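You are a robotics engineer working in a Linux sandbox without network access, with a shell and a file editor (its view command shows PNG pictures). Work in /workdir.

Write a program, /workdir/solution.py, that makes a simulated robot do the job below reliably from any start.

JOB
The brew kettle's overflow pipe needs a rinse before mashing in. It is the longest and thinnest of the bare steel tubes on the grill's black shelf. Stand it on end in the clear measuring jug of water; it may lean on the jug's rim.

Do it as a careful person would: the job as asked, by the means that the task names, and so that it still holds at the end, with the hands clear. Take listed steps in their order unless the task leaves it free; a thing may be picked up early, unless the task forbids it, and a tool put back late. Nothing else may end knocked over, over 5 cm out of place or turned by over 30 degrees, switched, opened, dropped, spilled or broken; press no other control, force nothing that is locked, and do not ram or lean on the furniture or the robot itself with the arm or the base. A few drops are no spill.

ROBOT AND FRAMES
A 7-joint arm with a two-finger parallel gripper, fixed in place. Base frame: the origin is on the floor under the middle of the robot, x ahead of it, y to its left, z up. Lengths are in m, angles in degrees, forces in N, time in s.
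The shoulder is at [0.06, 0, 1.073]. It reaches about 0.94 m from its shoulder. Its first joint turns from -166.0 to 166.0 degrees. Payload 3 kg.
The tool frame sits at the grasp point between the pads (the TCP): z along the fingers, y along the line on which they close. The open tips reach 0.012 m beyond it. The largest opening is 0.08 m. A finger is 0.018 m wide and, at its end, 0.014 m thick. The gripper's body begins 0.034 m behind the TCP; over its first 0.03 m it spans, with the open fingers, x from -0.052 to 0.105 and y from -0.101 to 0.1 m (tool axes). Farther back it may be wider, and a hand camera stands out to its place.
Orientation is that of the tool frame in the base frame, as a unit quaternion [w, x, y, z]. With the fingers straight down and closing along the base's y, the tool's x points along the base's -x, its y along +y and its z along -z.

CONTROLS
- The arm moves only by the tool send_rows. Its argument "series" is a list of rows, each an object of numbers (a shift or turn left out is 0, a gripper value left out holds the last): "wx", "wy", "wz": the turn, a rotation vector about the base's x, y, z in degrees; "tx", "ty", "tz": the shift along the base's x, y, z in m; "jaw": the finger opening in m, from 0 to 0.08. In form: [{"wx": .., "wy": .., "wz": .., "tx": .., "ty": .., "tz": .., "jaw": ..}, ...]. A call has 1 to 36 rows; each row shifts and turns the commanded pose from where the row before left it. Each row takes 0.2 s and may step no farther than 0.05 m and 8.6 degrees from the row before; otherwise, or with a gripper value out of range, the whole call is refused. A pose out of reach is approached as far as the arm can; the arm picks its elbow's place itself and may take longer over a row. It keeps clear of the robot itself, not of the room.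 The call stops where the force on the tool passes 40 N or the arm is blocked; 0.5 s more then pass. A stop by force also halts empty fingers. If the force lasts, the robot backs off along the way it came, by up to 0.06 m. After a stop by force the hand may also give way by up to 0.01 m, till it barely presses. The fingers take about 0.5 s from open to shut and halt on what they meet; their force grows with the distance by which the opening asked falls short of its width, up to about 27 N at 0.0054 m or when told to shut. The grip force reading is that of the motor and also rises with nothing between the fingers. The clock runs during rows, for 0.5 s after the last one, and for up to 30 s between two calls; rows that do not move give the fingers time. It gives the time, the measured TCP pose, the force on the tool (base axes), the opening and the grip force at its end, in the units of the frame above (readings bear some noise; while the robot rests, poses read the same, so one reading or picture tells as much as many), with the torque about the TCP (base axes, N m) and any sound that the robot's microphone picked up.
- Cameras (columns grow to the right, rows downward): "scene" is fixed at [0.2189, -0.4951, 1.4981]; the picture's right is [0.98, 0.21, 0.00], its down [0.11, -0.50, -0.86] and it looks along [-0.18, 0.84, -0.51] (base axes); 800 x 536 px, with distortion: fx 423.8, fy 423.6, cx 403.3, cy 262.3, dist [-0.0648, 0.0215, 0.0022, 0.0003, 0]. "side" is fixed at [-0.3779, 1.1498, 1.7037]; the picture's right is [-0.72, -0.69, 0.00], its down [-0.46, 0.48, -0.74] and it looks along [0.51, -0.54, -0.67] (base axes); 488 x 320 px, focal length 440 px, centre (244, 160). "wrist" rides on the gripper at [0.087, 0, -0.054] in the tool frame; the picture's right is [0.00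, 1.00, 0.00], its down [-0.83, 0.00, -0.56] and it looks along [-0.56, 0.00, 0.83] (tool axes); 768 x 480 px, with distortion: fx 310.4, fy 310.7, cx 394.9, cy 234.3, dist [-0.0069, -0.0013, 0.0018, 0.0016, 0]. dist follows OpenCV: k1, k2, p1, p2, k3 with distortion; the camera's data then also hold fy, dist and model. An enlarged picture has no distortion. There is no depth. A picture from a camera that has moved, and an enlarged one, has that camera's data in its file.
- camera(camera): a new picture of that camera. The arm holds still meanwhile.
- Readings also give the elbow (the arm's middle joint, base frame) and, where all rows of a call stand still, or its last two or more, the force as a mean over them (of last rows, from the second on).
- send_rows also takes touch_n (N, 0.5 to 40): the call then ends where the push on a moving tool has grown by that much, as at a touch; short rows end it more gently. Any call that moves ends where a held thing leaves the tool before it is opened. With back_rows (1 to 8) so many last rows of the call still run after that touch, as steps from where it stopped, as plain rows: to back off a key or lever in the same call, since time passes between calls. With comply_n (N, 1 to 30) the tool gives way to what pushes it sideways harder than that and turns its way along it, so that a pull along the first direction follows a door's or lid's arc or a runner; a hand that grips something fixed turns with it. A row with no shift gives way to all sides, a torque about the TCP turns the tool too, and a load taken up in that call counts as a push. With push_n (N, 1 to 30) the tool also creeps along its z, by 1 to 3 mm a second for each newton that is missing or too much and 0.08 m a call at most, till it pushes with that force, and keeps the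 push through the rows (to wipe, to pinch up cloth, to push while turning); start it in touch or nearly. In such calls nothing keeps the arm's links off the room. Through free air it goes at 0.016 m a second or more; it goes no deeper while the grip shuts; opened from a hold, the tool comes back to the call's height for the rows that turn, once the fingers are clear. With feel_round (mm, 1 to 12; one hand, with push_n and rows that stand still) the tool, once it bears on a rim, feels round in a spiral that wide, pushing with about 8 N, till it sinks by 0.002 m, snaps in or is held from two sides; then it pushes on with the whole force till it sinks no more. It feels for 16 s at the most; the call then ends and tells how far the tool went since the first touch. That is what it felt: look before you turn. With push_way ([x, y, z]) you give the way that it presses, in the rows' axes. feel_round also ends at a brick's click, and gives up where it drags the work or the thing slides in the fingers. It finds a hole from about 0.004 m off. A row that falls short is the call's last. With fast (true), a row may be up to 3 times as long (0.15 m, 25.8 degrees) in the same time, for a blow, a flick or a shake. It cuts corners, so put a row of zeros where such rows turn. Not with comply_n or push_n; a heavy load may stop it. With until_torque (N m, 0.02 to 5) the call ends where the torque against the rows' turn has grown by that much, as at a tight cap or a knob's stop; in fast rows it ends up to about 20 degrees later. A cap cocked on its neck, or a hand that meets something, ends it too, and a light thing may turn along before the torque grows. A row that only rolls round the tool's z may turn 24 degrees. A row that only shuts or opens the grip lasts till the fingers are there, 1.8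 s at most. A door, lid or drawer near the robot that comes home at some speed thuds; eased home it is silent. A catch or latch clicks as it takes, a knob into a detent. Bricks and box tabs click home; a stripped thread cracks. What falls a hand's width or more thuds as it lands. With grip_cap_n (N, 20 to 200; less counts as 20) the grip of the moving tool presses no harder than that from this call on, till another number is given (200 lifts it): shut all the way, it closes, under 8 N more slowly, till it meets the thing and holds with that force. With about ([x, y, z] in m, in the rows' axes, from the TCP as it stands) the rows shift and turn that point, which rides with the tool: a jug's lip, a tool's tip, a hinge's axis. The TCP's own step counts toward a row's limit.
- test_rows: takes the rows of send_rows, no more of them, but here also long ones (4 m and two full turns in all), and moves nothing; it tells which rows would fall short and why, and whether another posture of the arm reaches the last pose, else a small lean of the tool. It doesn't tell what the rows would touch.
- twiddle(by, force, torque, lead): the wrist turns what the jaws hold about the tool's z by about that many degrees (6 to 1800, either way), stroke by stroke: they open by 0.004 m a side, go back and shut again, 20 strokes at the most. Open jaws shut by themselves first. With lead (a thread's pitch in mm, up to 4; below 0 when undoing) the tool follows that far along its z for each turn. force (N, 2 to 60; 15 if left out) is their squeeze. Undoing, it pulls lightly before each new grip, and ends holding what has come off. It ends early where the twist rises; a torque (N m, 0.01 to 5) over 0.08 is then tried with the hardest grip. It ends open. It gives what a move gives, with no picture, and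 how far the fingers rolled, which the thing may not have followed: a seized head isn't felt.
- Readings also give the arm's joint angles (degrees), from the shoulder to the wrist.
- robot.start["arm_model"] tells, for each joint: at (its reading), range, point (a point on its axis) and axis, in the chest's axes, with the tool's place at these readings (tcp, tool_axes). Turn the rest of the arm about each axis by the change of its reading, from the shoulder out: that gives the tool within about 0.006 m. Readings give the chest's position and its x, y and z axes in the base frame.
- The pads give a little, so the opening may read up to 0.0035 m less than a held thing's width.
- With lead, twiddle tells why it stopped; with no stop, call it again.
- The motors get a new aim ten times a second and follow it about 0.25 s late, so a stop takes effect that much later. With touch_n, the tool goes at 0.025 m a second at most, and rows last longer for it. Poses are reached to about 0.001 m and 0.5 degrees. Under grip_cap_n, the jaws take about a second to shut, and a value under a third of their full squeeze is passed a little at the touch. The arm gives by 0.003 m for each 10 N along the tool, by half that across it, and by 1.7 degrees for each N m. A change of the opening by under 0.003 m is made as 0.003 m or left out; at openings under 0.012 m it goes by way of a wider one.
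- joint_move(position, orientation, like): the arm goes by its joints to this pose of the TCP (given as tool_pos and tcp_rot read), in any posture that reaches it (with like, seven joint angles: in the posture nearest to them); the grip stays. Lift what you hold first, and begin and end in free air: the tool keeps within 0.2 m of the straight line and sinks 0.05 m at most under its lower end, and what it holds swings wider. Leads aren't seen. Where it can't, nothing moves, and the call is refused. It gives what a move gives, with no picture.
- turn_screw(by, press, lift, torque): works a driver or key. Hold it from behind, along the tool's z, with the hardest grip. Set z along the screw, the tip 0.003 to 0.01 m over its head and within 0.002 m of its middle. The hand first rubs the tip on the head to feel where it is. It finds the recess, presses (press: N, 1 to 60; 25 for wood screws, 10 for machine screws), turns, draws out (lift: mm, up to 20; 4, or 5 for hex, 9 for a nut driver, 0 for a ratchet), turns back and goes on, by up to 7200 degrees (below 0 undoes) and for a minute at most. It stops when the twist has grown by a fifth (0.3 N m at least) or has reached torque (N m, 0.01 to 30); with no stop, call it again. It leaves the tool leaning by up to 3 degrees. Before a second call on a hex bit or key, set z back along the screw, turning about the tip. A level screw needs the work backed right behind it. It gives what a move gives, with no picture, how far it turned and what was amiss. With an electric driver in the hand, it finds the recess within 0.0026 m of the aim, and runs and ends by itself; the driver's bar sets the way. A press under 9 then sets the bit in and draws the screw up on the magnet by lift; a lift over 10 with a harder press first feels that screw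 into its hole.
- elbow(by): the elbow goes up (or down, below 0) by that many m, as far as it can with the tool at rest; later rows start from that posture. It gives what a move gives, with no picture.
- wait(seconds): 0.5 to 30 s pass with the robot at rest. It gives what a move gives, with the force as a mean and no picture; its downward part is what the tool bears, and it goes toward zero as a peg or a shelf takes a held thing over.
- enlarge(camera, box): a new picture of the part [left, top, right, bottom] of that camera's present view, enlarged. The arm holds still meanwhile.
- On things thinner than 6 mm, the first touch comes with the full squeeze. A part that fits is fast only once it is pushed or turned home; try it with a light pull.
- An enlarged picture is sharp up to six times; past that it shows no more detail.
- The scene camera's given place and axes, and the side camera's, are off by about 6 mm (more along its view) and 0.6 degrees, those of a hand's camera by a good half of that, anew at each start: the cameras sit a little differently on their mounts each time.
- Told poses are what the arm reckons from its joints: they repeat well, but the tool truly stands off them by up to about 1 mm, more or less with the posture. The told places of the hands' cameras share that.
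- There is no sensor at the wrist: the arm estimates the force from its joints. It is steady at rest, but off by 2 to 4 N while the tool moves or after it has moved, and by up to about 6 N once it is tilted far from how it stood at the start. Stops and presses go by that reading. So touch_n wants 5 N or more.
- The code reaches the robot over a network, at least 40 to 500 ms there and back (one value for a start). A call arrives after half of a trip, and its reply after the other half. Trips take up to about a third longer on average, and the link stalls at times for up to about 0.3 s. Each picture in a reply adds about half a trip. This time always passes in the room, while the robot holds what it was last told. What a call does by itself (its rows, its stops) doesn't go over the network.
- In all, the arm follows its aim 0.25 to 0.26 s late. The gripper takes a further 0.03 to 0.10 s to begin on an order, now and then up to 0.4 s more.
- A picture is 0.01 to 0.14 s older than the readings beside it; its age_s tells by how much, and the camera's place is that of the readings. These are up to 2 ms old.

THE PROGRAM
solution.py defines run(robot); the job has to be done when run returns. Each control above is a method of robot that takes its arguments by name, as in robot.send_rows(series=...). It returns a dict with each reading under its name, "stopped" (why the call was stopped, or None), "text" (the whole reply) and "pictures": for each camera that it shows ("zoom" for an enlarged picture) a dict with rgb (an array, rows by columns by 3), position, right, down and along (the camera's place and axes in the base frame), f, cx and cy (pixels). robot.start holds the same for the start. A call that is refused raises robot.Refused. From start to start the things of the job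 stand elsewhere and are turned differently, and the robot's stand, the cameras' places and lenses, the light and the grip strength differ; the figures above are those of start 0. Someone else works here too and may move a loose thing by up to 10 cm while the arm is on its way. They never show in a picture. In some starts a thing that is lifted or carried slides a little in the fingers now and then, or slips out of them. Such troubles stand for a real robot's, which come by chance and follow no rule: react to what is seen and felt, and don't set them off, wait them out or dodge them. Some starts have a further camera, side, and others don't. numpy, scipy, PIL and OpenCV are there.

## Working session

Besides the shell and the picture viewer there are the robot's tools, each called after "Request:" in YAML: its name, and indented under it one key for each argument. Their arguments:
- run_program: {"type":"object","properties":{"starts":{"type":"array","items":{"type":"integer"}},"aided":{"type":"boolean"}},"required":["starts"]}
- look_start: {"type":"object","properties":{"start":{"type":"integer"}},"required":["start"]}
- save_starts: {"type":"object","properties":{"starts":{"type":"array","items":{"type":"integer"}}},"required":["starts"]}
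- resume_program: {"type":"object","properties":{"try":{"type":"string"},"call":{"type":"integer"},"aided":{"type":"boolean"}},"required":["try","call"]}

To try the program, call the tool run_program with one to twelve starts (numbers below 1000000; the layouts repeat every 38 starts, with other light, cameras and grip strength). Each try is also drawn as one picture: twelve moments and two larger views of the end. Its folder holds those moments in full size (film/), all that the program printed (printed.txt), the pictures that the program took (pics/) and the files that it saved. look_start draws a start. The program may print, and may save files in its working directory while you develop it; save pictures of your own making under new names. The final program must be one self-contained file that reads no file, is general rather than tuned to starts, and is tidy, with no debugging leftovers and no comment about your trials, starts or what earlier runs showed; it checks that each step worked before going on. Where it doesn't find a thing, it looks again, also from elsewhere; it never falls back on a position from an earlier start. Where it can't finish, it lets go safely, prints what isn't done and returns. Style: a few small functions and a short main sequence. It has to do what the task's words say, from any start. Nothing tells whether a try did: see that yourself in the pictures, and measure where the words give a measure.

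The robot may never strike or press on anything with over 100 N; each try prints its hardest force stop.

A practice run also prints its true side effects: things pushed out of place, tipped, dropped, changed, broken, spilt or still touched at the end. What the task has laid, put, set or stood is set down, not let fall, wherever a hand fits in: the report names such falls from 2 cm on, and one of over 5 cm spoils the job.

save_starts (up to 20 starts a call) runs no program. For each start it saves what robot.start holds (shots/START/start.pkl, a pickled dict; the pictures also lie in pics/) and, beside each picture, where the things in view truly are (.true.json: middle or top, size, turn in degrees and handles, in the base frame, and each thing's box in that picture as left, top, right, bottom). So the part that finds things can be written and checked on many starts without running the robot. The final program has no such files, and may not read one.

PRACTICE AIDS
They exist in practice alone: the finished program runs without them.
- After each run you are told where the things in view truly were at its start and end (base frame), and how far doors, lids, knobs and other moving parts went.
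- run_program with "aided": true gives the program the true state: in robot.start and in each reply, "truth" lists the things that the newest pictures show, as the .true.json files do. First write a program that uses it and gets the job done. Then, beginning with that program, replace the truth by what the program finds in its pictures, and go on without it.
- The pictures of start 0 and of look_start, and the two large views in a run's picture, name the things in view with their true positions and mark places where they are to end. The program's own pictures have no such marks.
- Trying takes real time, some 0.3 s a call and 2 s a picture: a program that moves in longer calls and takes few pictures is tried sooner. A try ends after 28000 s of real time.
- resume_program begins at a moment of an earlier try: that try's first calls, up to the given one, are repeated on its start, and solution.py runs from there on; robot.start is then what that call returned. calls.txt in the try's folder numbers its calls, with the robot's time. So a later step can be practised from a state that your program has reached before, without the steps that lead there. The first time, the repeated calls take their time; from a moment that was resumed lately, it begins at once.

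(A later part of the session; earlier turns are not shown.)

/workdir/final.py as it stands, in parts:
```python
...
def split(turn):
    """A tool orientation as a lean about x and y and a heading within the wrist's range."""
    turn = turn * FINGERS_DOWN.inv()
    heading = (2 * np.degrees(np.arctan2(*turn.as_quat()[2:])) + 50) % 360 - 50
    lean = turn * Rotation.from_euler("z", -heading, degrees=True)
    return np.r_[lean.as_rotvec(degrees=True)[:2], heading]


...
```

```bash
cd /workdir && cat final.py
```

```text
"""Stand the overflow pipe on end in the measuring jug."""
import numpy as np
from scipy.ndimage import gaussian_filter, map_coordinates, uniform_filter1d
from scipy.signal import fftconvolve
from scipy.spatial.transform import Rotation

# Sizes in m, angles in degrees.
SHELF_Z = 0.69
AREA, AREA_HALF = np.array([0.18, 0.66, SHELF_Z]), np.array([0.21, 0.40])  # where to search
SEARCH_SPOTS = AREA[:2] + np.array([(0, 0), (0, -0.12), (0.04, 0.06), (-0.08, 0)])
GRILL_X = 0.35                    # the hand stays short of this
LENGTH, RADIUS = 0.22, 0.006      # the pipe
RIM, RIM_Z = 0.0585, SHELF_Z + 0.145
FLOOR_Z = SHELF_Z + 0.005         # inside the jug
CARRY_Z = RIM_Z + 0.1             # a level pipe passes over the jug
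CLEAR_Z = RIM_Z + LENGTH + 0.015  # a hanging one does, too
GRIP_INSET = 0.023                # from the pipe's end to the middle of the fingers
LEAN, LEAN_TO = 18, -90           # the pipe is set down just short of the rim, towards that heading
APPROACH = 20                     # heading of the fingers at the jug
CAMERA_TILT = 34                  # between the fingers and the hand camera's view
ATTEMPTS = 5
UP = np.array([0.0, 0.0, 1.0])
FINGERS_DOWN = Rotation.from_euler("y", 180, degrees=True)


class Trouble(Exception):
    """A step did not work out."""


# ---------------------------------------------------------------- geometry

def unit(v):
    return v / np.linalg.norm(v, axis=-1, keepdims=True)


def level(heading):
    a = np.radians(heading)
    return np.stack([np.cos(a), np.sin(a), 0 * a], axis=-1)


def span(half, step):
    return np.arange(-half, half + step / 2, step)


def grid(*axes):
    return np.stack(np.meshgrid(*axes, indexing="ij"), axis=-1)


def square(centre, half, step, heading=0):
    """Points of a level square; its first index runs along the heading."""
    return centre + grid(span(half, step), span(half, step)) @ level([heading, heading + 90])


def in_area(points):
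    return (abs(points - AREA)[..., :2] < AREA_HALF).all(axis=-1)


def peak(score, places):
    best = np.unravel_index(score.argmax(), score.shape)
    return score[best], places[best]


def tool(heading, tilt=0):
    """Fingers down with the camera on the side away from the heading, then tilted camera-up."""
    return Rotation.from_euler("ZY", [heading, tilt], degrees=True) * FINGERS_DOWN


def split(turn):
    """A tool orientation as a lean about x and y and a heading within the wrist's range."""
    turn = turn * FINGERS_DOWN.inv()
    heading = (2 * np.degrees(np.arctan2(*turn.as_quat()[2:])) + 50) % 360 - 50
    lean = turn * Rotation.from_euler("z", -heading, degrees=True)
    return np.r_[lean.as_rotvec(degrees=True)[:2], heading]


def join(parts):
    return Rotation.from_rotvec(parts * [1, 1, 0], degrees=True) * tool(parts[2])


def held_way(droop):
    """The way from the fingers to the held pipe's free end, in the tool's axes."""
    return level(180 - droop)[..., [0, 2, 1]]


# ---------------------------------------------------------------- seeing

class View:
    """A picture that gives the log brightness at points of the base frame."""

    def __init__(self, picture, camera_shift):
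        self.picture = picture
        self.eye = picture["position"] + camera_shift
        self.axes = np.array([picture["right"], picture["down"], picture["along"]])
        self.image = np.log(gaussian_filter(picture["rgb"].mean(axis=2), 0.6) + 8)

    def at(self, points):
        p = self.picture
        x, y, z = np.moveaxis((points - self.eye) @ self.axes.T, -1, 0)
        x, y = x / z, y / z
        k1, k2, p1, p2, k3 = p.get("dist", np.zeros(5))
        r2 = x * x + y * y
        gain = 1 + r2 * (k1 + r2 * (k2 + r2 * k3))
        col = p["cx"] + p["f"] * (x * gain + 2 * p1 * x * y + p2 * (r2 + 2 * x * x))
        row = p["cy"] + p.get("fy", p["f"]) * (y * gain + 2 * p2 * x * y + p1 * (r2 + 2 * y * y))
        return map_coordinates(self.image, [row, col], order=1, cval=np.nan)


def find_pipe(view, near, half, headings, step):
    """Middle and heading of the lying pipe: a thin bright ridge that ends after LENGTH."""
    found = []
    flank, length, beyond = (round(size / step) for size in (RADIUS, LENGTH, 0.03))
    for heading in headings:
        points = square(np.r_[near[:2], SHELF_Z + RADIUS], half, step, heading)
        light = uniform_filter1d(np.nan_to_num(view.at(points)), flank, axis=0)
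        sides = np.maximum(np.roll(light, flank, 1), np.roll(light, -flank, 1))
        ridge = np.clip((uniform_filter1d(light, flank | 1, axis=1) - sides) / 0.2, -0.5, 1)
        more = np.maximum(uniform_filter1d(ridge, beyond | 1, axis=0), 0)
        reach = (length + beyond) // 2 + 1
        score = uniform_filter1d(ridge, length | 1, axis=0)
        score -= (np.roll(more, reach, 0) + np.roll(more, -reach, 0)) / 4
        found.append((*peak(score * in_area(points), points), heading))
    score, middle, heading = max(found, key=lambda f: f[0])
    return (middle, heading) if score > 0.6 else None


def find_jug(view, near, half, least):
    """Middle of the jug's rim: a fine bright line whose grain runs round a circle."""
    def slope(values):
        along_x, along_y = np.gradient(values)
        return along_x + 1j * along_y

    points = square(np.r_[near[:2], RIM_Z], half + 0.07, 0.001)
    edge = np.nan_to_num(slope(view.at(points)))
    grain = gaussian_filter(edge ** 2, 1) / (gaussian_filter(abs(edge) ** 2, 1) + 1e-4)
    line = -gaussian_filter(slope(edge), 1)
    field = (grain + line / (abs(line) + 0.005)) / 2
    offsets = square(0, 0.07, 0.001) @ [1, 1j, 0]
    scores = []
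    for radius in RIM + span(0.0015, 0.001):
        ring = np.exp(-((abs(offsets) - radius) / 0.001) ** 2)
        ring = ring / ring.sum() * np.exp(-2j * np.angle(offsets))
        scores.append(fftconvolve(field, ring, "valid").real)
    centres = points[70:-70, 70:-70]
    score, centre = peak(np.max(scores, axis=0) * in_area(centres), centres)
    return centre if score > least else None


def find_droop(view, place, turn):
    """How far the pipe has swung in the fingers, from the ellipse of its bright end face."""
    def contrast(guesses):
        inset, y, z, droop = np.moveaxis(guesses[..., None, :], -1, 0)
        centre = np.stack([0 * y, y, z], axis=-1) - inset[..., None] * held_way(droop)
        cos, sin, _ = np.hsplit(level(np.arange(0, 360, 10)), 3)
        spokes = cos * [0, 1, 0] + sin * held_way(droop + 90)
        bore, face, outside = (view.at(place + (centre + share * RADIUS * spokes) @ turn.as_matrix().T)
                               for share in (0.73, 0.92, 1.1))
        return np.nan_to_num(np.tanh((face - bore) / 1.5) + np.tanh((face - outside) / 1.5) / 2).mean(axis=-1)

    guesses = grid(GRIP_INSET + span(0.02, 0.001), span(0.012, 0.001), [RADIUS], np.arange(-10, 50, 10))
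    for scale in 0.8 ** np.arange(13):
        score, best = peak(contrast(guesses), guesses)
        guesses = best + grid(*[span(scale, scale / 2)] * 4) * [0.002, 0.0006, 0.002, 6]
    return best[3] if score > 0.65 and best[3] < 30 else None


def pipe_stands_in(view, jug):
    """Whether both edges of a tube run from the jug's floor up over its rim, seen from above."""
    heading, aside, past = np.moveaxis(grid(np.arange(0, 360, 1.5), span(0.024, 0.002), [0, 0.015, 0.03]), -1, 0)
    foot = np.r_[jug[:2], FLOOR_Z] + aside[..., None] * level(heading + 90) - past[..., None] * level(heading)
    way = unit(jug + (RIM - RADIUS) * level(heading) - foot)[..., None, :]
    axis = foot[..., None, :] + way * np.linspace(0.05, LENGTH - 0.01, 30)[:, None]
    side = RADIUS * unit(np.cross(way, axis - view.eye))
    edges = [abs(view.at(axis + 0.75 * out) - view.at(axis + 1.25 * out)) for out in (side, -side)]
    score = np.tanh(np.nan_to_num(np.minimum(*edges)) / 0.2).mean(axis=-1).max()
    return score > 0.5


# ---------------------------------------------------------------- moving

class Arm:
    def __init__(self, robot):
        self.robot = robot
        self.take(robot.start)
        self.camera = self.turn.inv().apply(robot.start["pictures"]["wrist"]["position"] - self.place)
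        self.camera_error = np.zeros(3)
        self.last_grip = None

    def take(self, reply):
        self.place = np.array(reply["tool_pos"])
        self.turn = Rotation.from_quat(np.roll(reply["tcp_rot"], -1))
        self.gap = reply["finger_gap"]
        self.stopped = reply.get("stopped")

    def holds_pipe(self):
        return self.last_grip is not None and abs(self.gap - 2 * RADIUS) < 0.0025

    def rows(self, goal, turn=None, about=(0, 0, 0), step=0.03):
        """Rows that take the tool's point `about` straight to the goal while the tool turns."""
        first, last = split(self.turn), split(self.turn if turn is None else turn)
        start = self.place + self.turn.apply(about)
        sweep = np.linalg.norm(last - first)
        way = np.linalg.norm(goal - start) + np.radians(sweep) * np.linalg.norm(about)
        count = int(max(2, way / step + 1, sweep / 7 + 1))
        turns = [join(parts) for parts in np.linspace(first, last, count + 1)]
        places = np.linspace(start, goal, count + 1) - [t.apply(about) for t in turns]
        steps = [np.r_[shift, (b * a.inv()).as_rotvec(degrees=True)].tolist()
                 for shift, a, b in zip(np.diff(places, axis=0), turns, turns[1:])]
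        return [dict(zip(("tx", "ty", "tz", "wx", "wy", "wz"), s)) for s in steps]

    def send(self, rows, **options):
        for i in range(0, len(rows), 36):
            self.take(self.robot.send_rows(series=rows[i:i + 36], **options))
            if self.stopped:
                break

    def can_reach(self, goal, turn):
        return "fall short" not in self.robot.test_rows(series=self.rows(goal, turn, step=0.1)[:36])["text"]

    def move(self, goal, turn=None, about=(0, 0, 0), step=0.03, slack=0.008):
        self.send(self.rows(goal, turn, about, step) + [{}])
        if self.stopped or np.linalg.norm(self.place + self.turn.apply(about) - goal) > slack:
            raise Trouble(self.stopped or "a move fell short")

    def feel(self, shift, step):
        """Shift until the tool touches something; tells whether it did."""
        self.send(self.rows(self.place + shift, step=step), touch_n=6)
        return bool(self.stopped)

    def jaws(self, *openings):
        self.send([row for opening in openings for row in ({"jaw": opening}, {})])

    def rise(self, height):
        if self.place[2] < height - 0.005:
            self.move(np.r_[self.place[:2], height], step=0.02, slack=0.02)

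    def to_posture(self, angles):
        model = self.robot.start["arm_model"]
        place, turn = np.array(model["tcp"]), Rotation.from_matrix(np.transpose(model["tool_axes"]))
        for angle, at, point, axis in list(zip(angles, model["at"], model["point"], model["axis"]))[::-1]:
            joint = Rotation.from_rotvec((angle - at) * np.array(axis), degrees=True)
            place, turn = joint.apply(place - point) + point, joint * turn
        self.take(self.robot.joint_move(position=(place + self.robot.start["chest position"]).tolist(),
                                        orientation=np.roll(turn.as_quat(), 1).tolist(), like=angles))
        if self.stopped:
            raise Trouble(self.stopped)

    def look(self):
        picture = self.robot.camera(camera="wrist")["pictures"]["wrist"]
        return View(picture, -self.turn.apply(self.camera_error))

    def overhead(self, spot, heading, height):
        """The pose in which the hand camera looks straight down on the spot."""
        turn = tool(heading, CAMERA_TILT)
        return np.r_[spot[:2], SHELF_Z + height] - turn.apply(self.camera), turn

    def look_down(self, spot, heading, height):
        self.move(*self.overhead(spot, heading, height), slack=0.15)
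        return self.look()


# ---------------------------------------------------------------- steps

def clear_the_mast(arm):
    """If the forearm is caught behind the robot's mast, go back round it and over the shoulder."""
    if arm.can_reach(*arm.overhead(AREA, 0, 0.43)):
        return
    for place, heading in (((-0.30, 0.40, 1.15), 15), ((-0.45, 0.25, 1.25), 45),
                           ((-0.48, 0.00, 1.35), 75), ((-0.38, -0.15, 1.42), 100)):
        arm.move(np.array(place), tool(heading), slack=0.05)
    for angles in ([78, -62, 6, 74, 16, 77, 83], [68, -14, -37, 61, 30, 85, 64], [67, 22, 9, 89, 26, 79, 67]):
        arm.to_posture(angles)


def locate_jug(arm, heading):
    for spot in SEARCH_SPOTS:
        jug = find_jug(arm.look_down(spot, heading, 0.43), AREA, 0.4, least=0.43)
        if jug is not None:
            return jug
    raise Trouble("the jug was not found")


def locate_pipe(arm):
    """Search the shelf, then measure from two opposite sides, which also shows the camera's error."""
    for spot in SEARCH_SPOTS:
        rough = find_pipe(arm.look_down(spot, 0, 0.5), AREA, 0.46, span(90, 1.5), 0.002)
        if rough is None:
            continue
        middle, heading = rough
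        spot = min(middle[0], GRILL_X - 0.12), middle[1]
        fits = [find_pipe(arm.look_down(spot, side, 0.36), middle, 0.17, heading + span(3, 0.5), 0.001)
                for side in (180, 0)]
        if all(fits) and np.linalg.norm(fits[1][0] - fits[0][0]) < 0.025:
            arm.camera_error += arm.turn.inv().apply(fits[1][0] - fits[0][0]) / 2
            return (fits[0][0] + fits[1][0]) / 2, (fits[0][1] + fits[1][1]) / 2
    raise Trouble("the pipe was not found on the shelf")


def possible_grips(arm, middle, heading, jug):
    """The pipe's ends that the hand can get at: those clear of the jug first, then the nearer one."""
    grips = []
    for way in (heading, heading + 180):
        place, turn = middle - (LENGTH / 2 - GRIP_INSET) * level(way), tool(way)
        hand = place + turn.apply([(0, -0.07, 0), (0, 0, 0), (0, 0.07, 0), (0.07, 0, 0)])
        crowded = np.linalg.norm((hand - jug)[:, :2], axis=1).min() < RIM + 0.035
        if hand[:, 0].max() + 0.035 < GRILL_X and arm.can_reach(place, turn):
            grips.append(((crowded, place[0]), (place, turn)))
    if not grips:
        raise Trouble("neither end of the pipe is in reach")
    return [grip for _, grip in sorted(grips, key=lambda g: g[0])]


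def come_down(arm, place, turn):
    """Lower the fingers by touch until they meet the shelf."""
    arm.move(np.r_[place[:2], CARRY_Z], turn)
    arm.move(place + 0.11 * UP, turn)
    if not (arm.feel(-0.092 * UP, 0.005) or arm.feel(-0.025 * UP, 0.0015)) or arm.place[2] > SHELF_Z + 0.04:
        raise Trouble("the fingers did not come down to the shelf")


def pick_up(arm, attempt):
    arm.jaws(0.08)
    jug = locate_jug(arm, 0)
    grips = possible_grips(arm, *locate_pipe(arm), jug)
    arm.last_grip = grips[attempt // 2 % len(grips)]
    arm.jaws(0.03)
    come_down(arm, *arm.last_grip)
    arm.jaws(0)
    if not arm.holds_pipe():
        arm.jaws(0.03)
        raise Trouble("the fingers did not close on the pipe")
    arm.move(arm.place + 0.04 * UP, step=0.01)
    arm.rise(CARRY_Z)


def lay_back(arm):
    come_down(arm, *arm.last_grip)
    arm.jaws(0.02, 0.03)
    arm.rise(CARRY_Z)


def hang_over(arm, foot, down, droop):
    """Hold the pipe along `down` with its free end above the rim, straight over the foot."""
    tip = RADIUS * UP + (LENGTH - GRIP_INSET) * held_way(droop)
    turn = Rotation.align_vectors([down, level(APPROACH - 90)], [held_way(droop), (0, 1, 0)], weights=[1e4, 1])[0]
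    arm.move(foot + 0.175 * UP - 0.015 * down, turn, about=tip)
    return tip


def stand_in_jug(arm):
    jug = locate_jug(arm, 180)
    foot = np.r_[jug[:2], FLOOR_Z]
    down = -unit(UP + np.tan(np.radians(LEAN)) * level(LEAN_TO))
    hang_over(arm, foot, down, 0)
    droop = find_droop(arm.look(), arm.place, arm.turn)
    if droop is None:
        lay_back(arm)
        raise Trouble("the pipe did not sit well in the fingers")
    tip = hang_over(arm, foot, down, droop)
    touched = arm.feel(-0.175 * UP, 0.005) or arm.feel(0.04 * down, 0.002)
    if not touched or not arm.holds_pipe() or (arm.place + arm.turn.apply(tip))[2] > FLOOR_Z + 0.018:
        raise Trouble("the pipe was not set on the jug's floor")
    arm.move(arm.place - 0.002 * down)
    if find_jug(arm.look(), jug, 0.012, least=0.19) is None:
        raise Trouble("the jug is no longer where it was")
    arm.jaws(0.016, 0.022, 0.028, 0.036, 0.05)
    arm.move(arm.place - 0.06 * arm.turn.apply(UP), step=0.015)
    arm.rise(CLEAR_Z)


def check_result(arm):
    jug = locate_jug(arm, 180)
    if not pipe_stands_in(arm.look_down(jug, 180, 0.43), jug):
        raise Trouble("no pipe is seen standing in the jug")


def worked(step, arm, *args):
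    """Run a step; after a trouble, report it and lift the hand clear."""
    try:
        step(arm, *args)
        return True
    except (Trouble, arm.robot.Refused) as trouble:
        print(f"{step.__name__}: {trouble}")
        arm.send(arm.rows(np.r_[arm.place[:2], max(arm.place[2], CLEAR_Z)], step=0.015))
        return False


def run(robot):
    arm = Arm(robot)
    worked(clear_the_mast, arm)
    for attempt in range(ATTEMPTS):
        if arm.holds_pipe() or worked(pick_up, arm, attempt):
            worked(stand_in_jug, arm)
        if not arm.holds_pipe() and worked(check_result, arm):
            print("Done: the pipe stands in the jug.")
            return
    if arm.holds_pipe():
        worked(lay_back, arm)
    print("Not done: the pipe does not stand in the jug.")
```

```bash
cd /workdir && cat build.py devwrap.py mkx.py x_body.py sc.py; ls; ls runs | tail -30
```

```text
import sys,re
src=open('final.py').read()
# expose the scores in the development log
src=src.replace("    return (middle, heading) if score >","    _log('    score',score)\n    return (middle, heading) if score >")
src=src.replace("    return centre if score >","    _log('    score',score)\n    return centre if score >")
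src=src.replace("    return best[3] if score >","    _log('    score',score,best)\n    return best[3] if score >")
src=src.replace("    return score > 0.5","    _log('    score',score)\n    return score > 0.5")
extra=''.join(open(f).read() for f in sys.argv[1:])
open('solution.py','w').write(src+open('devwrap.py').read()+extra)


# ======== development wrapper
import pickle as _pk, traceback as _tb
_LOG=[];_DATA=[];_T={}
def _fmt(x):
    if isinstance(x,(tuple,list)): return '('+' '.join(_fmt(i) for i in x)+')'
    if isinstance(x,(np.ndarray,float,np.floating)): return str(np.round(x,4))
    return '<view>' if isinstance(x,View) else str(x)
def _log(*a):
    _LOG.append(' '.join(_fmt(x) for x in a)); open('log.txt','w').write('\n'.join(_LOG)+'\n')
def _caller():
    return '/'.join(f.name for f in _tb.extract_stack() if f.name in _STEPS)
_STEPS=[n for n,f in list(globals().items()) if callable(f) and getattr(f,'__module__',None)==run.__module__ and not n.startswith('_') and not isinstance(f,type) and n not in ('run','worked')]
class _Spy:
    def __init__(s,r): s.r=r; s.start=r.start; s.Refused=r.Refused; s.last=r.start; s.n=0; _T.update({t['name']:t for t in r.start.get('truth',[])})
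    def __getattr__(s,name):
        def call(**k):
            r=getattr(s.r,name)(**k); s.n+=1; _T.update({t['name']:t for t in r.get('truth',[])})
            if 'tool_pos' in r:
                s.last=r; R=Rotation.from_quat(np.roll(r['tcp_rot'],-1)); P=_T.get('overflow pipe'); J=_T.get('measuring jug')
                _log(s.n,_caller(),r['time'],np.round(r['tool_pos'],3),r['finger_gap'],*([P['centre'],P['tilt'],np.round(R.inv().apply(np.array(P['centre'])-r['tool_pos'])*1000),J['centre']] if P and J else []),(r['stopped'] or '')[:50],'SHORT' if 'short' in r['text'] else '')
            if name=='camera':
                _DATA.append(dict(tag=_caller(),cam=k['camera'],pic=r['pictures'][k['camera']],T=dict(_T),p=np.array(s.last['tool_pos']),q=np.roll(s.last['tcp_rot'],-1),gap=s.last['finger_gap']))
            return r
        return call
def _spy(n):
    f=globals()[n]
    def g(*a,**k):
        r=f(*a,**k); _log('  ',n,'->',r); return r
    globals()[n]=g
for _n in _STEPS:
    if _n.startswith(('find_','locate_','pipe_','choose')): _spy(_n)
_run=run
def run(robot):
    try: _run(_Spy(robot))
    finally: _pk.dump(_DATA,open('data.pkl','wb'))
import sys,pickle,json,numpy as np
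# usage: mkx.py start:scenario ...
m={}
for a in sys.argv[1:]:
    n,sc=a.split(':'); s=pickle.load(open(f'shots/{n}/start.pkl','rb'))
    m[round(float(s['pictures']['scene']['f']),2)]=sc
open('x_sc.py','w').write('\n_SC=%r\n'%m+open('x_body.py').read())
print(m)
_S={'n':0}
def _once(key):
    if key in _S: return False
    _S[key]=1; return True
_run0=_run
def _run(robot):
    _S['sc']=_SC[round(float(robot.start['pictures']['scene']['f']),2)].split(','); print('scenario',_S['sc']); _run0(robot)
def _num(i): return float(_S['sc'][i])
_pick_up=pick_up
def pick_up(arm,attempt):
    _pick_up(arm,attempt); k=_S['sc'][0]
    if k=='droplow' and _once('a'):
        arm.move(np.r_[arm.place[:2],SHELF_Z+_num(1)]); arm.jaws(0.016); arm.jaws(0); raise Trouble('test drop')
    if k=='dropturn' and _once('a'):
        r=arm.rows(*arm.overhead(AREA,180,0.43)); arm.send(r[:int(len(r)*_num(1))]+[{'jaw':0.016},{},{},{'jaw':0}]); raise Trouble('test drop')
    if k=='place' and _once('a'):
        mid=np.array([_num(1),_num(2),SHELF_Z+RADIUS]); h=_num(3); p=mid-0.087*level(h)
        arm.move(np.r_[p[:2],CARRY_Z],tool(h)); arm.move(p+0.04*UP); arm.feel(-0.04*UP,0.002); arm.jaws(0.02,0.03); raise Trouble('test place')
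_locate_jug=locate_jug
def locate_jug(arm,heading):
    j=_locate_jug(arm,heading)
    if _S['sc'][0]=='jug' and arm.holds_pipe() and _once('a'): j=j+[_num(1),_num(2),0]
    return j
_locate_pipe=locate_pipe
def locate_pipe(arm):
    m,h=_locate_pipe(arm)
    if _S['sc'][0]=='pipe' and _once('a'): m=m+[_num(1),_num(2),0]
    return m,h
_find_droop=find_droop
def find_droop(*a):
    d=_find_droop(*a)
    return None if _S['sc'][0]=='layback' and _once('a') else d
_hang_over=hang_over
def hang_over(arm,foot,down,droop):
    t=_hang_over(arm,foot,down,droop)
    if _S['sc'][0]=='dropin' and droop!=0 and _once('a'):
        arm.move(arm.place-_num(1)*UP); arm.jaws(0.016); arm.jaws(0); raise Trouble('test drop')
    return t
_come_down=come_down
def come_down(arm,place,turn):
    if _S['sc'][0]=='tilt' and _once('a'):
        t=_num(1); turn=turn*Rotation.from_euler('y',t,degrees=True); place=place-0.006*turn.apply(UP)*[1,1,0]
    _come_down(arm,place,turn)
import sys,glob,re
for d in sorted(glob.glob(sys.argv[1])):
    t=open(d+'/log.txt').read()
    sc=re.findall(r'score (\S+)',t); dr=re.findall(r'find_droop -> (\S+)',t); j=re.findall(r'find_jug -> (\[.*\]|None)',t)
    touch=re.findall(r'stand_in_jug \S+ (\[.*?\]).*stopped',t)
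    print(d[5:],' '.join('%.2f'%float(s) for s in sc),'droop',[x[:4] for x in dr],j[1:3],touch,'SHORT' if 'SHORT' in t else '')
aided1.py
aided2.py
aided3.py
aided4.py
build.py
data.py
devwrap.py
final.py
final_v1.py
kin.py
lib.py
ls2.py
m.png
m2.png
mkx.py
mont.py
p1.txt
p2.txt
pics
plan.py
runs
sc.py
shots
solution.py
start0
summ.py
t1.py
t2.py
t3.py
t4.py
t5.py
th1.py
th2.py
th3.py
tv1.py
tv2.py
v1.py
v2.py
vis.py
x_body.py
x_rel.py
x_sc.py
x_wait.py
021_start48
021_start54
021_start6
021_start80
021_start9
022_start17
023_start17
023_start2
023_start47
023_start48
024_start105
024_start107
024_start17
024_start23
024_start3
024_start47
024_start48
024_start80
025_start10
025_start11
025_start12
025_start14
025_start15
025_start16
025_start18
025_start19
025_start4
025_start5
025_start7
025_start8
```

```bash
cd /workdir && cut -c1-220 runs/025_start4/log.txt | grep -v score | head -120; cat runs/025_start4/printed.txt | cut -c1-400
```

```text
2 pick_up/pick_up 1.1 [0.295 0.476 1.141] 0.08 (0.154 0.588 0.696) 90 [141. 112. 445.] (0.296 0.735 0.762)  
3 pick_up/pick_up/locate_jug/locate_jug 3.6 [0.222 0.66  1.028] 0.08 (0.154 0.588 0.696) 90 [-130.  -71.  313.] (0.296 0.735 0.762)  
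   find_jug -> [0.312 0.734 0.835]
   locate_jug -> [0.312 0.734 0.835]
5 pick_up/pick_up/locate_pipe/locate_pipe 5.6 [0.222 0.66  1.098] 0.08 (0.154 0.588 0.696) 90 [-168.  -73.  371.] (0.296 0.735 0.762)  
   find_pipe -> ([0.1574 0.5832 0.696 ] -15.0)
7 pick_up/pick_up/locate_pipe/locate_pipe 15.7 [0.115 0.582 0.959] 0.08 (0.154 0.588 0.696) 90 [-115.   -7.  239.] (0.296 0.735 0.762)  
   find_pipe -> ([0.1539 0.5894 0.696 ] -16.0)
9 pick_up/pick_up/locate_pipe/locate_pipe 22.4 [0.2   0.582 0.958] 0.08 (0.154 0.588 0.696) 90 [-108.    6.  243.] (0.296 0.735 0.762)  
   find_pipe -> ([0.155 0.586 0.696] -16.0)
   locate_pipe -> ([0.1545 0.5877 0.696 ] -16.0)
13 pick_up/pick_up 24.4 [0.2   0.582 0.958] 0.0296 (0.154 0.588 0.696) 90 [-108.    6.  243.] (0.296 0.735 0.762)  
14 pick_up/pick_up/come_down/come_down 26.4 [0.071 0.611 0.935] 0.0296 (0.154 0.588 0.696) 90 [-86.   1. 239.] (0.296 0.735 0.762)  
15 pick_up/pick_up/come_down/come_down 28.1 [0.071 0.612 0.806] 0.0296 (0.154 0.588 0.696) 90 [-87.  -1. 110.] (0.296 0.735 0.762)  
16 pick_up/pick_up/come_down/come_down 30.4 [0.071 0.613 0.774] 0.0296 (0.154 0.588 0.696) 90 [-87.  -1.  78.] (0.296 0.735 0.762) stopped in row 9: the force on the tool changed by 
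17  35.0 [0.071 0.612 1.07 ] 0.0296 (0.154 0.588 0.696) 90 [-86.  -0. 374.] (0.296 0.735 0.762)  
18 check_result/locate_jug/locate_jug 41.6 [0.138 0.658 1.027] 0.0296 (0.154 0.588 0.696) 90 [-171.   70.  284.] (0.296 0.735 0.762)  
   find_jug -> [0.312 0.734 0.835]
   locate_jug -> [0.312 0.734 0.835]
20 check_result 44.3 [0.27  0.733 1.028] 0.0296 (0.154 0.588 0.696) 90 [-282.  145.  210.] (0.296 0.735 0.762)  
   pipe_stands_in -> False
22  45.8 [0.269 0.734 1.07 ] 0.0296 (0.154 0.588 0.696) 90 [-306.  145.  245.] (0.296 0.735 0.762)  
23 pick_up/pick_up 47.2 [0.269 0.734 1.07 ] 0.0796 (0.154 0.588 0.696) 90 [-306.  145.  245.] (0.296 0.735 0.762)  
24 pick_up/pick_up/locate_jug/locate_jug 53.5 [0.222 0.661 1.028] 0.0796 (0.154 0.588 0.696) 90 [-129.  -72.  314.] (0.296 0.735 0.762)  
   find_jug -> [0.311 0.735 0.835]
   locate_jug -> [0.311 0.735 0.835]
26 pick_up/pick_up/locate_pipe/locate_pipe 55.5 [0.222 0.66  1.098] 0.0796 (0.154 0.588 0.696) 90 [-168.  -71.  372.] (0.296 0.735 0.762)  
   find_pipe -> ([0.1521 0.5867 0.696 ] -15.0)
28 pick_up/pick_up/locate_pipe/locate_pipe 65.4 [0.11  0.588 0.958] 0.0796 (0.154 0.588 0.696) 90 [-110.   -0.  242.] (0.296 0.735 0.762)  
   find_pipe -> ([0.1524 0.5877 0.696 ] -16.0)
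30 pick_up/pick_up/locate_pipe/locate_pipe 72.1 [0.194 0.588 0.958] 0.0796 (0.154 0.588 0.696) 90 [-113.   -2.  240.] (0.296 0.735 0.762)  
   find_pipe -> ([0.1555 0.5878 0.696 ] -16.0)
   locate_pipe -> ([0.1539 0.5878 0.696 ] -16.0)
34 pick_up/pick_up 74.0 [0.194 0.588 0.958] 0.03 (0.154 0.588 0.696) 90 [-114.    0.  239.] (0.296 0.735 0.762)  
35 pick_up/pick_up/come_down/come_down 76.0 [0.07  0.611 0.935] 0.03 (0.154 0.588 0.696) 90 [-87.  -0. 239.] (0.296 0.735 0.762)  
36 pick_up/pick_up/come_down/come_down 77.8 [0.07  0.612 0.805] 0.03 (0.154 0.588 0.696) 90 [-87.   0. 109.] (0.296 0.735 0.762)  
37 pick_up/pick_up/come_down/come_down 82.2 [0.07  0.612 0.714] 0.03 (0.154 0.588 0.696) 90 [-87.  -0.  18.] (0.296 0.735 0.762)  
38 pick_up/pick_up/come_down/come_down 84.8 [0.071 0.612 0.703] 0.03 (0.154 0.588 0.696) 90 [-87.   1.   7.] (0.296 0.735 0.762) stopped in row 10: the force on the tool passed it 
39 pick_up/pick_up 86.0 [0.071 0.612 0.703] 0.0112 (0.154 0.587 0.696) 90 [-87.  -1.   7.] (0.296 0.735 0.762)  
40 pick_up/pick_up 87.8 [0.07  0.612 0.743] 0.0112 (0.154 0.587 0.736) 90 [-87.  -1.   7.] (0.296 0.735 0.762)  
41 pick_up/pick_up 90.5 [0.071 0.611 0.934] 0.0112 (0.154 0.587 0.927) 90 [-87.  -0.   7.] (0.296 0.735 0.762)  
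42 pick_up 92.3 [0.071 0.612 0.934] 0.0 (0.161 0.579 0.696) 90 [-96.  -6. 238.] (0.296 0.735 0.762)  
43  94.9 [0.071 0.612 1.07 ] 0.0 (0.161 0.579 0.696) 90 [-97.  -8. 374.] (0.296 0.735 0.762)  
44 check_result/locate_jug/locate_jug 101.5 [0.137 0.658 1.03 ] 0.0 (0.161 0.579 0.696) 90 [-166.   79.  291.] (0.296 0.735 0.762)  
   find_jug -> [0.313 0.734 0.835]
   locate_jug -> [0.313 0.734 0.835]
46 check_result 104.1 [0.272 0.734 1.027] 0.0 (0.161 0.579 0.696) 90 [-278.  154.  212.] (0.296 0.735 0.762)  
   pipe_stands_in -> False
48  105.7 [0.271 0.733 1.071] 0.0 (0.161 0.579 0.696) 90 [-301.  155.  249.] (0.296 0.735 0.762)  
49 pick_up/pick_up 107.1 [0.271 0.733 1.071] 0.0798 (0.161 0.579 0.696) 90 [-301.  155.  249.] (0.296 0.735 0.762)  
50 pick_up/pick_up/locate_jug/locate_jug 113.5 [0.223 0.661 1.029] 0.0798 (0.161 0.579 0.696) 90 [-135.  -82.  310.] (0.296 0.735 0.762)  
   find_jug -> [0.309 0.735 0.835]
   locate_jug -> [0.309 0.735 0.835]
52 pick_up/pick_up/locate_pipe/locate_pipe 115.5 [0.222 0.661 1.098] 0.0798 (0.161 0.579 0.696) 90 [-174.  -82.  367.] (0.296 0.735 0.762)  
   find_pipe -> ([0.1591 0.578  0.696 ] -7.5)
54 pick_up/pick_up/locate_pipe/locate_pipe 124.8 [0.116 0.577 0.958] 0.0798 (0.161 0.579 0.696) 90 [-109.   -2.  242.] (0.296 0.735 0.762)  
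   find_pipe -> ([0.1604 0.5799 0.696 ] -8.0)
56 pick_up/pick_up/locate_pipe/locate_pipe 131.5 [0.2   0.579 0.958] 0.0798 (0.161 0.579 0.696) 90 [-114.   -0.  239.] (0.296 0.735 0.762)  
   find_pipe -> ([0.1564 0.5804 0.696 ] -8.5)
   locate_pipe -> ([0.1584 0.5802 0.696 ] -8.25)
60 pick_up/pick_up 133.4 [0.2   0.579 0.958] 0.0296 (0.161 0.579 0.696) 90 [-114.   -0.  239.] (0.296 0.735 0.762)  
61 pick_up/pick_up/come_down/come_down 139.4 [0.244 0.566 0.935] 0.0296 (0.161 0.579 0.696) 90 [-84.   0. 239.] (0.296 0.735 0.762)  
62 pick_up/pick_up/come_down/come_down 141.2 [0.244 0.568 0.806] 0.0296 (0.161 0.579 0.696) 90 [-84.   0. 111.] (0.296 0.735 0.762)  
63 pick_up/pick_up/come_down/come_down 145.6 [0.244 0.568 0.715] 0.0296 (0.161 0.579 0.696) 90 [-84.   1.  19.] (0.296 0.735 0.762)  
64 pick_up/pick_up/come_down/come_down 147.1 [0.245 0.568 0.714] 0.0296 (0.161 0.579 0.696) 90 [-84.   1.  18.] (0.296 0.735 0.762) stopped in row 5: the force on the tool changed by 
65 pick_up/pick_up 148.3 [0.245 0.568 0.715] 0.0 (0.161 0.583 0.696) 90 [-85.  -3.  19.] (0.296 0.735 0.762)  
66 pick_up/pick_up 149.5 [0.244 0.567 0.714] 0.03 (0.162 0.589 0.696) 90 [-84. -10.  17.] (0.296 0.735 0.762)  
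67  154.9 [0.244 0.567 1.07 ] 0.03 (0.162 0.589 0.696) 90 [-85. -11. 374.] (0.296 0.735 0.762)  
68 check_result/locate_jug/locate_jug 156.7 [0.138 0.66  1.029] 0.03 (0.162 0.589 0.696) 90 [-165.   71.  290.] (0.296 0.735 0.762)  
   find_jug -> [0.311 0.735 0.835]
   locate_jug -> [0.311 0.735 0.835]
70 check_result 159.4 [0.27  0.735 1.028] 0.03 (0.162 0.589 0.696) 90 [-274.  146.  215.] (0.296 0.735 0.762)  
   pipe_stands_in -> False
72  161.0 [0.269 0.735 1.07 ] 0.03 (0.162 0.589 0.696) 90 [-297.  147.  250.] (0.296 0.735 0.762)  
73 pick_up/pick_up 162.3 [0.269 0.735 1.07 ] 0.08 (0.162 0.589 0.696) 90 [-299.  145.  249.] (0.296 0.735 0.762)  
74 pick_up/pick_up/locate_jug/locate_jug 168.8 [0.222 0.66  1.028] 0.08 (0.162 0.589 0.696) 90 [-135.  -69.  309.] (0.296 0.735 0.762)  
   find_jug -> [0.312 0.736 0.835]
   locate_jug -> [0.312 0.736 0.835]
76 pick_up/pick_up/locate_pipe/locate_pipe 170.8 [0.222 0.66  1.099] 0.08 (0.162 0.589 0.696) 90 [-177.  -72.  367.] (0.296 0.735 0.762)  
   find_pipe -> ([0.1624 0.5877 0.696 ] -7.5)
78 pick_up/pick_up/locate_pipe/locate_pipe 180.6 [0.121 0.587 0.958] 0.08 (0.162 0.589 0.696) 90 [-112.   -3.  240.] (0.296 0.735 0.762)  
   find_pipe -> ([0.1606 0.589  0.696 ] -8.5)
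80 pick_up/pick_up/locate_pipe/locate_pipe 187.3 [0.205 0.588 0.959] 0.08 (0.162 0.589 0.696) 90 [-112.    2.  242.] (0.296 0.735 0.762)  
   find_pipe -> ([0.1616 0.5888 0.696 ] -8.5)
   locate_pipe -> ([0.1611 0.5889 0.696 ] -8.5)
83 pick_up/pick_up 189.2 [0.205 0.588 0.959] 0.0298 (0.162 0.589 0.696) 90 [-112.    2.  242.] (0.296 0.735 0.762)  
84 pick_up/pick_up/come_down/come_down 191.2 [0.075 0.602 0.935] 0.0298 (0.162 0.589 0.696) 90 [-87.  -1. 240.] (0.296 0.735 0.762)  
85 pick_up/pick_up/come_down/come_down 193.0 [0.075 0.601 0.806] 0.0298 (0.162 0.589 0.696) 90 [-88.   2. 109.] (0.296 0.735 0.762)  
86 pick_up/pick_up/come_down/come_down 197.4 [0.075 0.602 0.715] 0.0298 (0.162 0.589 0.696) 90 [-88.   1.  18.] (0.296 0.735 0.762)  
87 pick_up/pick_up/come_down/come_down 200.1 [0.075 0.602 0.703] 0.0298 (0.162 0.589 0.696) 90 [-88.   0.   6.] (0.296 0.735 0.762) stopped in row 10: the force on the tool changed b 
88 pick_up/pick_up 201.3 [0.075 0.602 0.703] 0.0112 (0.162 0.588 0.696) 90 [-88.  -1.   6.] (0.296 0.735 0.762)  
89 pick_up/pick_up 203.1 [0.075 0.601 0.742] 0.0112 (0.162 0.588 0.735) 90 [-88.  -0.   7.] (0.296 0.735 0.762)  
90 pick_up/pick_up 205.9 [0.075 0.601 0.935] 0.0112 (0.162 0.588 0.928) 90 [-88.   0.   7.] (0.296 0.735 0.762)  
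91 stand_in_jug/locate_jug/locate_jug 212.3 [0.14  0.66  1.028] 0.011 (0.071 0.66 0.972) 124 [-88.   1.   8.] (0.296 0.735 0.762)  
   find_jug -> [0.312 0.735 0.835]
   locate_jug -> [0.312 0.735 0.835]
93 stand_in_jug/hang_over/hang_over 217.4 [0.306 0.668 1.071] 0.011 (0.313 0.697 0.988) 162 [-88.   0.   8.] (0.296 0.735 0.762)  
   find_droop -> -1.9776
95 stand_in_jug/hang_over/hang_over 218.8 [0.306 0.667 1.07 ] 0.011 (0.317 0.698 0.988) 161 [-88.   0.   8.] (0.296 0.735 0.762)  
96 stand_in_jug 226.7 [0.307 0.668 0.895] 0.011 (0.318 0.698 0.812) 161 [-88.   1.   8.] (0.296 0.735 0.762)  
97 stand_in_jug 229.4 [0.307 0.673 0.882] 0.011 (0.318 0.703 0.8) 161 [-88.   1.   8.] (0.296 0.735 0.762) stopped in row 11: the force on the tool changed b 
98 stand_in_jug 230.6 [0.307 0.672 0.883] 0.011 (0.318 0.702 0.801) 161 [-88.   1.   8.] (0.296 0.735 0.762)  
   find_jug -> [0.31  0.732 0.835]
100 stand_in_jug 233.8 [0.307 0.672 0.883] 0.05 (0.309 0.698 0.798) 158 [-89.   2.  -2.] (0.296 0.735 0.762)  
101 stand_in_jug 235.3 [0.25  0.651 0.875] 0.05 (0.309 0.698 0.798) 158 [-90.   2.  58.] (0.296 0.735 0.762)  
102 stand_in_jug 238.1 [0.25  0.651 1.07 ] 0.05 (0.309 0.698 0.798) 158 [-274.   58.   29.] (0.296 0.735 0.762)  
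103 check_result/locate_jug/locate_jug 240.9 [0.137 0.659 1.028] 0.05 (0.309 0.698 0.798) 158 [ 14. -38. 287.] (0.296 0.735 0.762)  
   find_jug -> [0.312 0.735 0.835]
   locate_jug -> [0.312 0.735 0.835]
105 check_result 243.4 [0.271 0.735 1.028] 0.05 (0.309 0.698 0.798) 158 [-96.  36. 212.] (0.296 0.735 0.762)  
   pipe_stands_in -> True
scenario ['dropturn', '0.0']
pick_up: the fingers did not come down to the shelf
check_result: no pipe is seen standing in the jug
pick_up: test drop
check_result: no pipe is seen standing in the jug
pick_up: the fingers did not close on the pipe
check_result: no pipe is seen standing in the jug
Done: the pipe stands in the jug.
```

```bash
cd /workdir && ls runs/025_start4; grep -n -i "stop" runs/025_start4/calls.txt | cut -c1-300; grep -l "force changed" runs/0*/log.txt | wc -l; python - <<'E'
import glob,re
for d in sorted(glob.glob('runs/02[0-5]*/log.txt')):
    for l in open(d):
        if 'stopped' in l or 'force' in l:
            m=re.search(r'\[\s*(\S+)\s+(\S+)\s+(\S+)\s*\]',l)
            z=float(m.group(3))
            step=l.split()[1]
            if ('come_down' in step and z>0.706) or ('stand_in_jug'==step and z>0.89) or not('come_down' in step or 'stand_in_jug'==step): print(d,l[:200].rstrip())
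E
```

```text
calls.txt
data.pkl
film
film.png
log.txt
pics
printed.txt
solution.py
0
runs/025_start18/log.txt 28 stand_in_jug/lay_back/come_down/come_down 70.8 [0.068 0.61  0.709] 0.0111 (0.152 0.587 0.717) 78 [-87.  -0.  -7.] (0.245 0.73 0.762) stopped in row 7: the force on the tool changed by
runs/025_start19/log.txt 23 pick_up 50.4 [0.058 0.611 0.728] 0.0112 (0.14 0.64 0.721) 90 [-87.  -0.   7.] (0.195 0.73 0.762) stopped in row 7: the force on the tool changed by
runs/025_start19/log.txt 45 pick_up/pick_up/come_down/come_down 105.8 [0.051 0.618 0.728] 0.0304 (0.139 0.648 0.712) 98 [-93.   0.  16.] (0.195 0.73 0.762) stopped in row 18: the force on the tool changed b
runs/025_start19/log.txt 55 stand_in_jug/lay_back/come_down/come_down 135.4 [0.052 0.617 0.728] 0.0113 (0.141 0.646 0.712) 98 [-94.  -1.  16.] (0.195 0.73 0.762) stopped in row 18: the force on the tool changed b
runs/025_start19/log.txt 77 pick_up/pick_up/come_down/come_down 191.4 [0.22  0.674 0.848] 0.0304 (0.14 0.647 0.712) 98 [-85.   2. 135.] (0.195 0.73 0.762) stopped in row 5: the force on the tool passed its
runs/025_start19/log.txt 97 pick_up/pick_up/come_down/come_down 239.7 [0.221 0.679 0.847] 0.0304 (0.14 0.647 0.712) 98 [-89.   9. 134.] (0.196 0.733 0.762) stopped in row 6: the force on the tool passed its
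runs/025_start19/log.txt 118 pick_up/pick_up/come_down/come_down 288.4 [0.056 0.621 0.725] 0.0302 (0.141 0.647 0.711) 98 [-89.  -1.  14.] (0.196 0.733 0.762) stopped in row 19: the force on the tool changed b
runs/025_start4/log.txt 16 pick_up/pick_up/come_down/come_down 30.4 [0.071 0.613 0.774] 0.0296 (0.154 0.588 0.696) 90 [-87.  -1.  78.] (0.296 0.735 0.762) stopped in row 9: the force on the tool changed by
runs/025_start4/log.txt 64 pick_up/pick_up/come_down/come_down 147.1 [0.245 0.568 0.714] 0.0296 (0.161 0.579 0.696) 90 [-84.   1.  18.] (0.296 0.735 0.762) stopped in row 5: the force on the tool changed by
```

```bash
cd /workdir && sed -n '14,17p;36,39p' runs/025_start4/calls.txt | cut -c1-500; grep -c "" runs/025_start4/calls.txt; grep -h "passed it" runs/0*/log.txt | cut -c1-200; ls runs/025_start4/pics | head
```

```text
14 26.4 s send_rows
15 28.1 s send_rows
16 30.4 s send_rows
17 35.0 s send_rows
36 77.8 s send_rows
37 82.2 s send_rows
38 84.8 s send_rows
39 86.0 s send_rows
106
77 pick_up/pick_up/come_down/come_down 191.4 [0.22  0.674 0.848] 0.0304 (0.14 0.647 0.712) 98 [-85.   2. 135.] (0.195 0.73 0.762) stopped in row 5: the force on the tool passed its 
97 pick_up/pick_up/come_down/come_down 239.7 [0.221 0.679 0.847] 0.0304 (0.14 0.647 0.712) 98 [-89.   9. 134.] (0.196 0.733 0.762) stopped in row 6: the force on the tool passed its 
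38 pick_up/pick_up/come_down/come_down 84.8 [0.071 0.612 0.703] 0.03 (0.154 0.588 0.696) 90 [-87.   1.   7.] (0.296 0.735 0.762) stopped in row 10: the force on the tool passed it 
000_scene.json
000_scene.png
000_side.json
000_side.png
000_wrist.json
000_wrist.png
004_wrist.json
004_wrist.png
007_wrist.json
007_wrist.png
```

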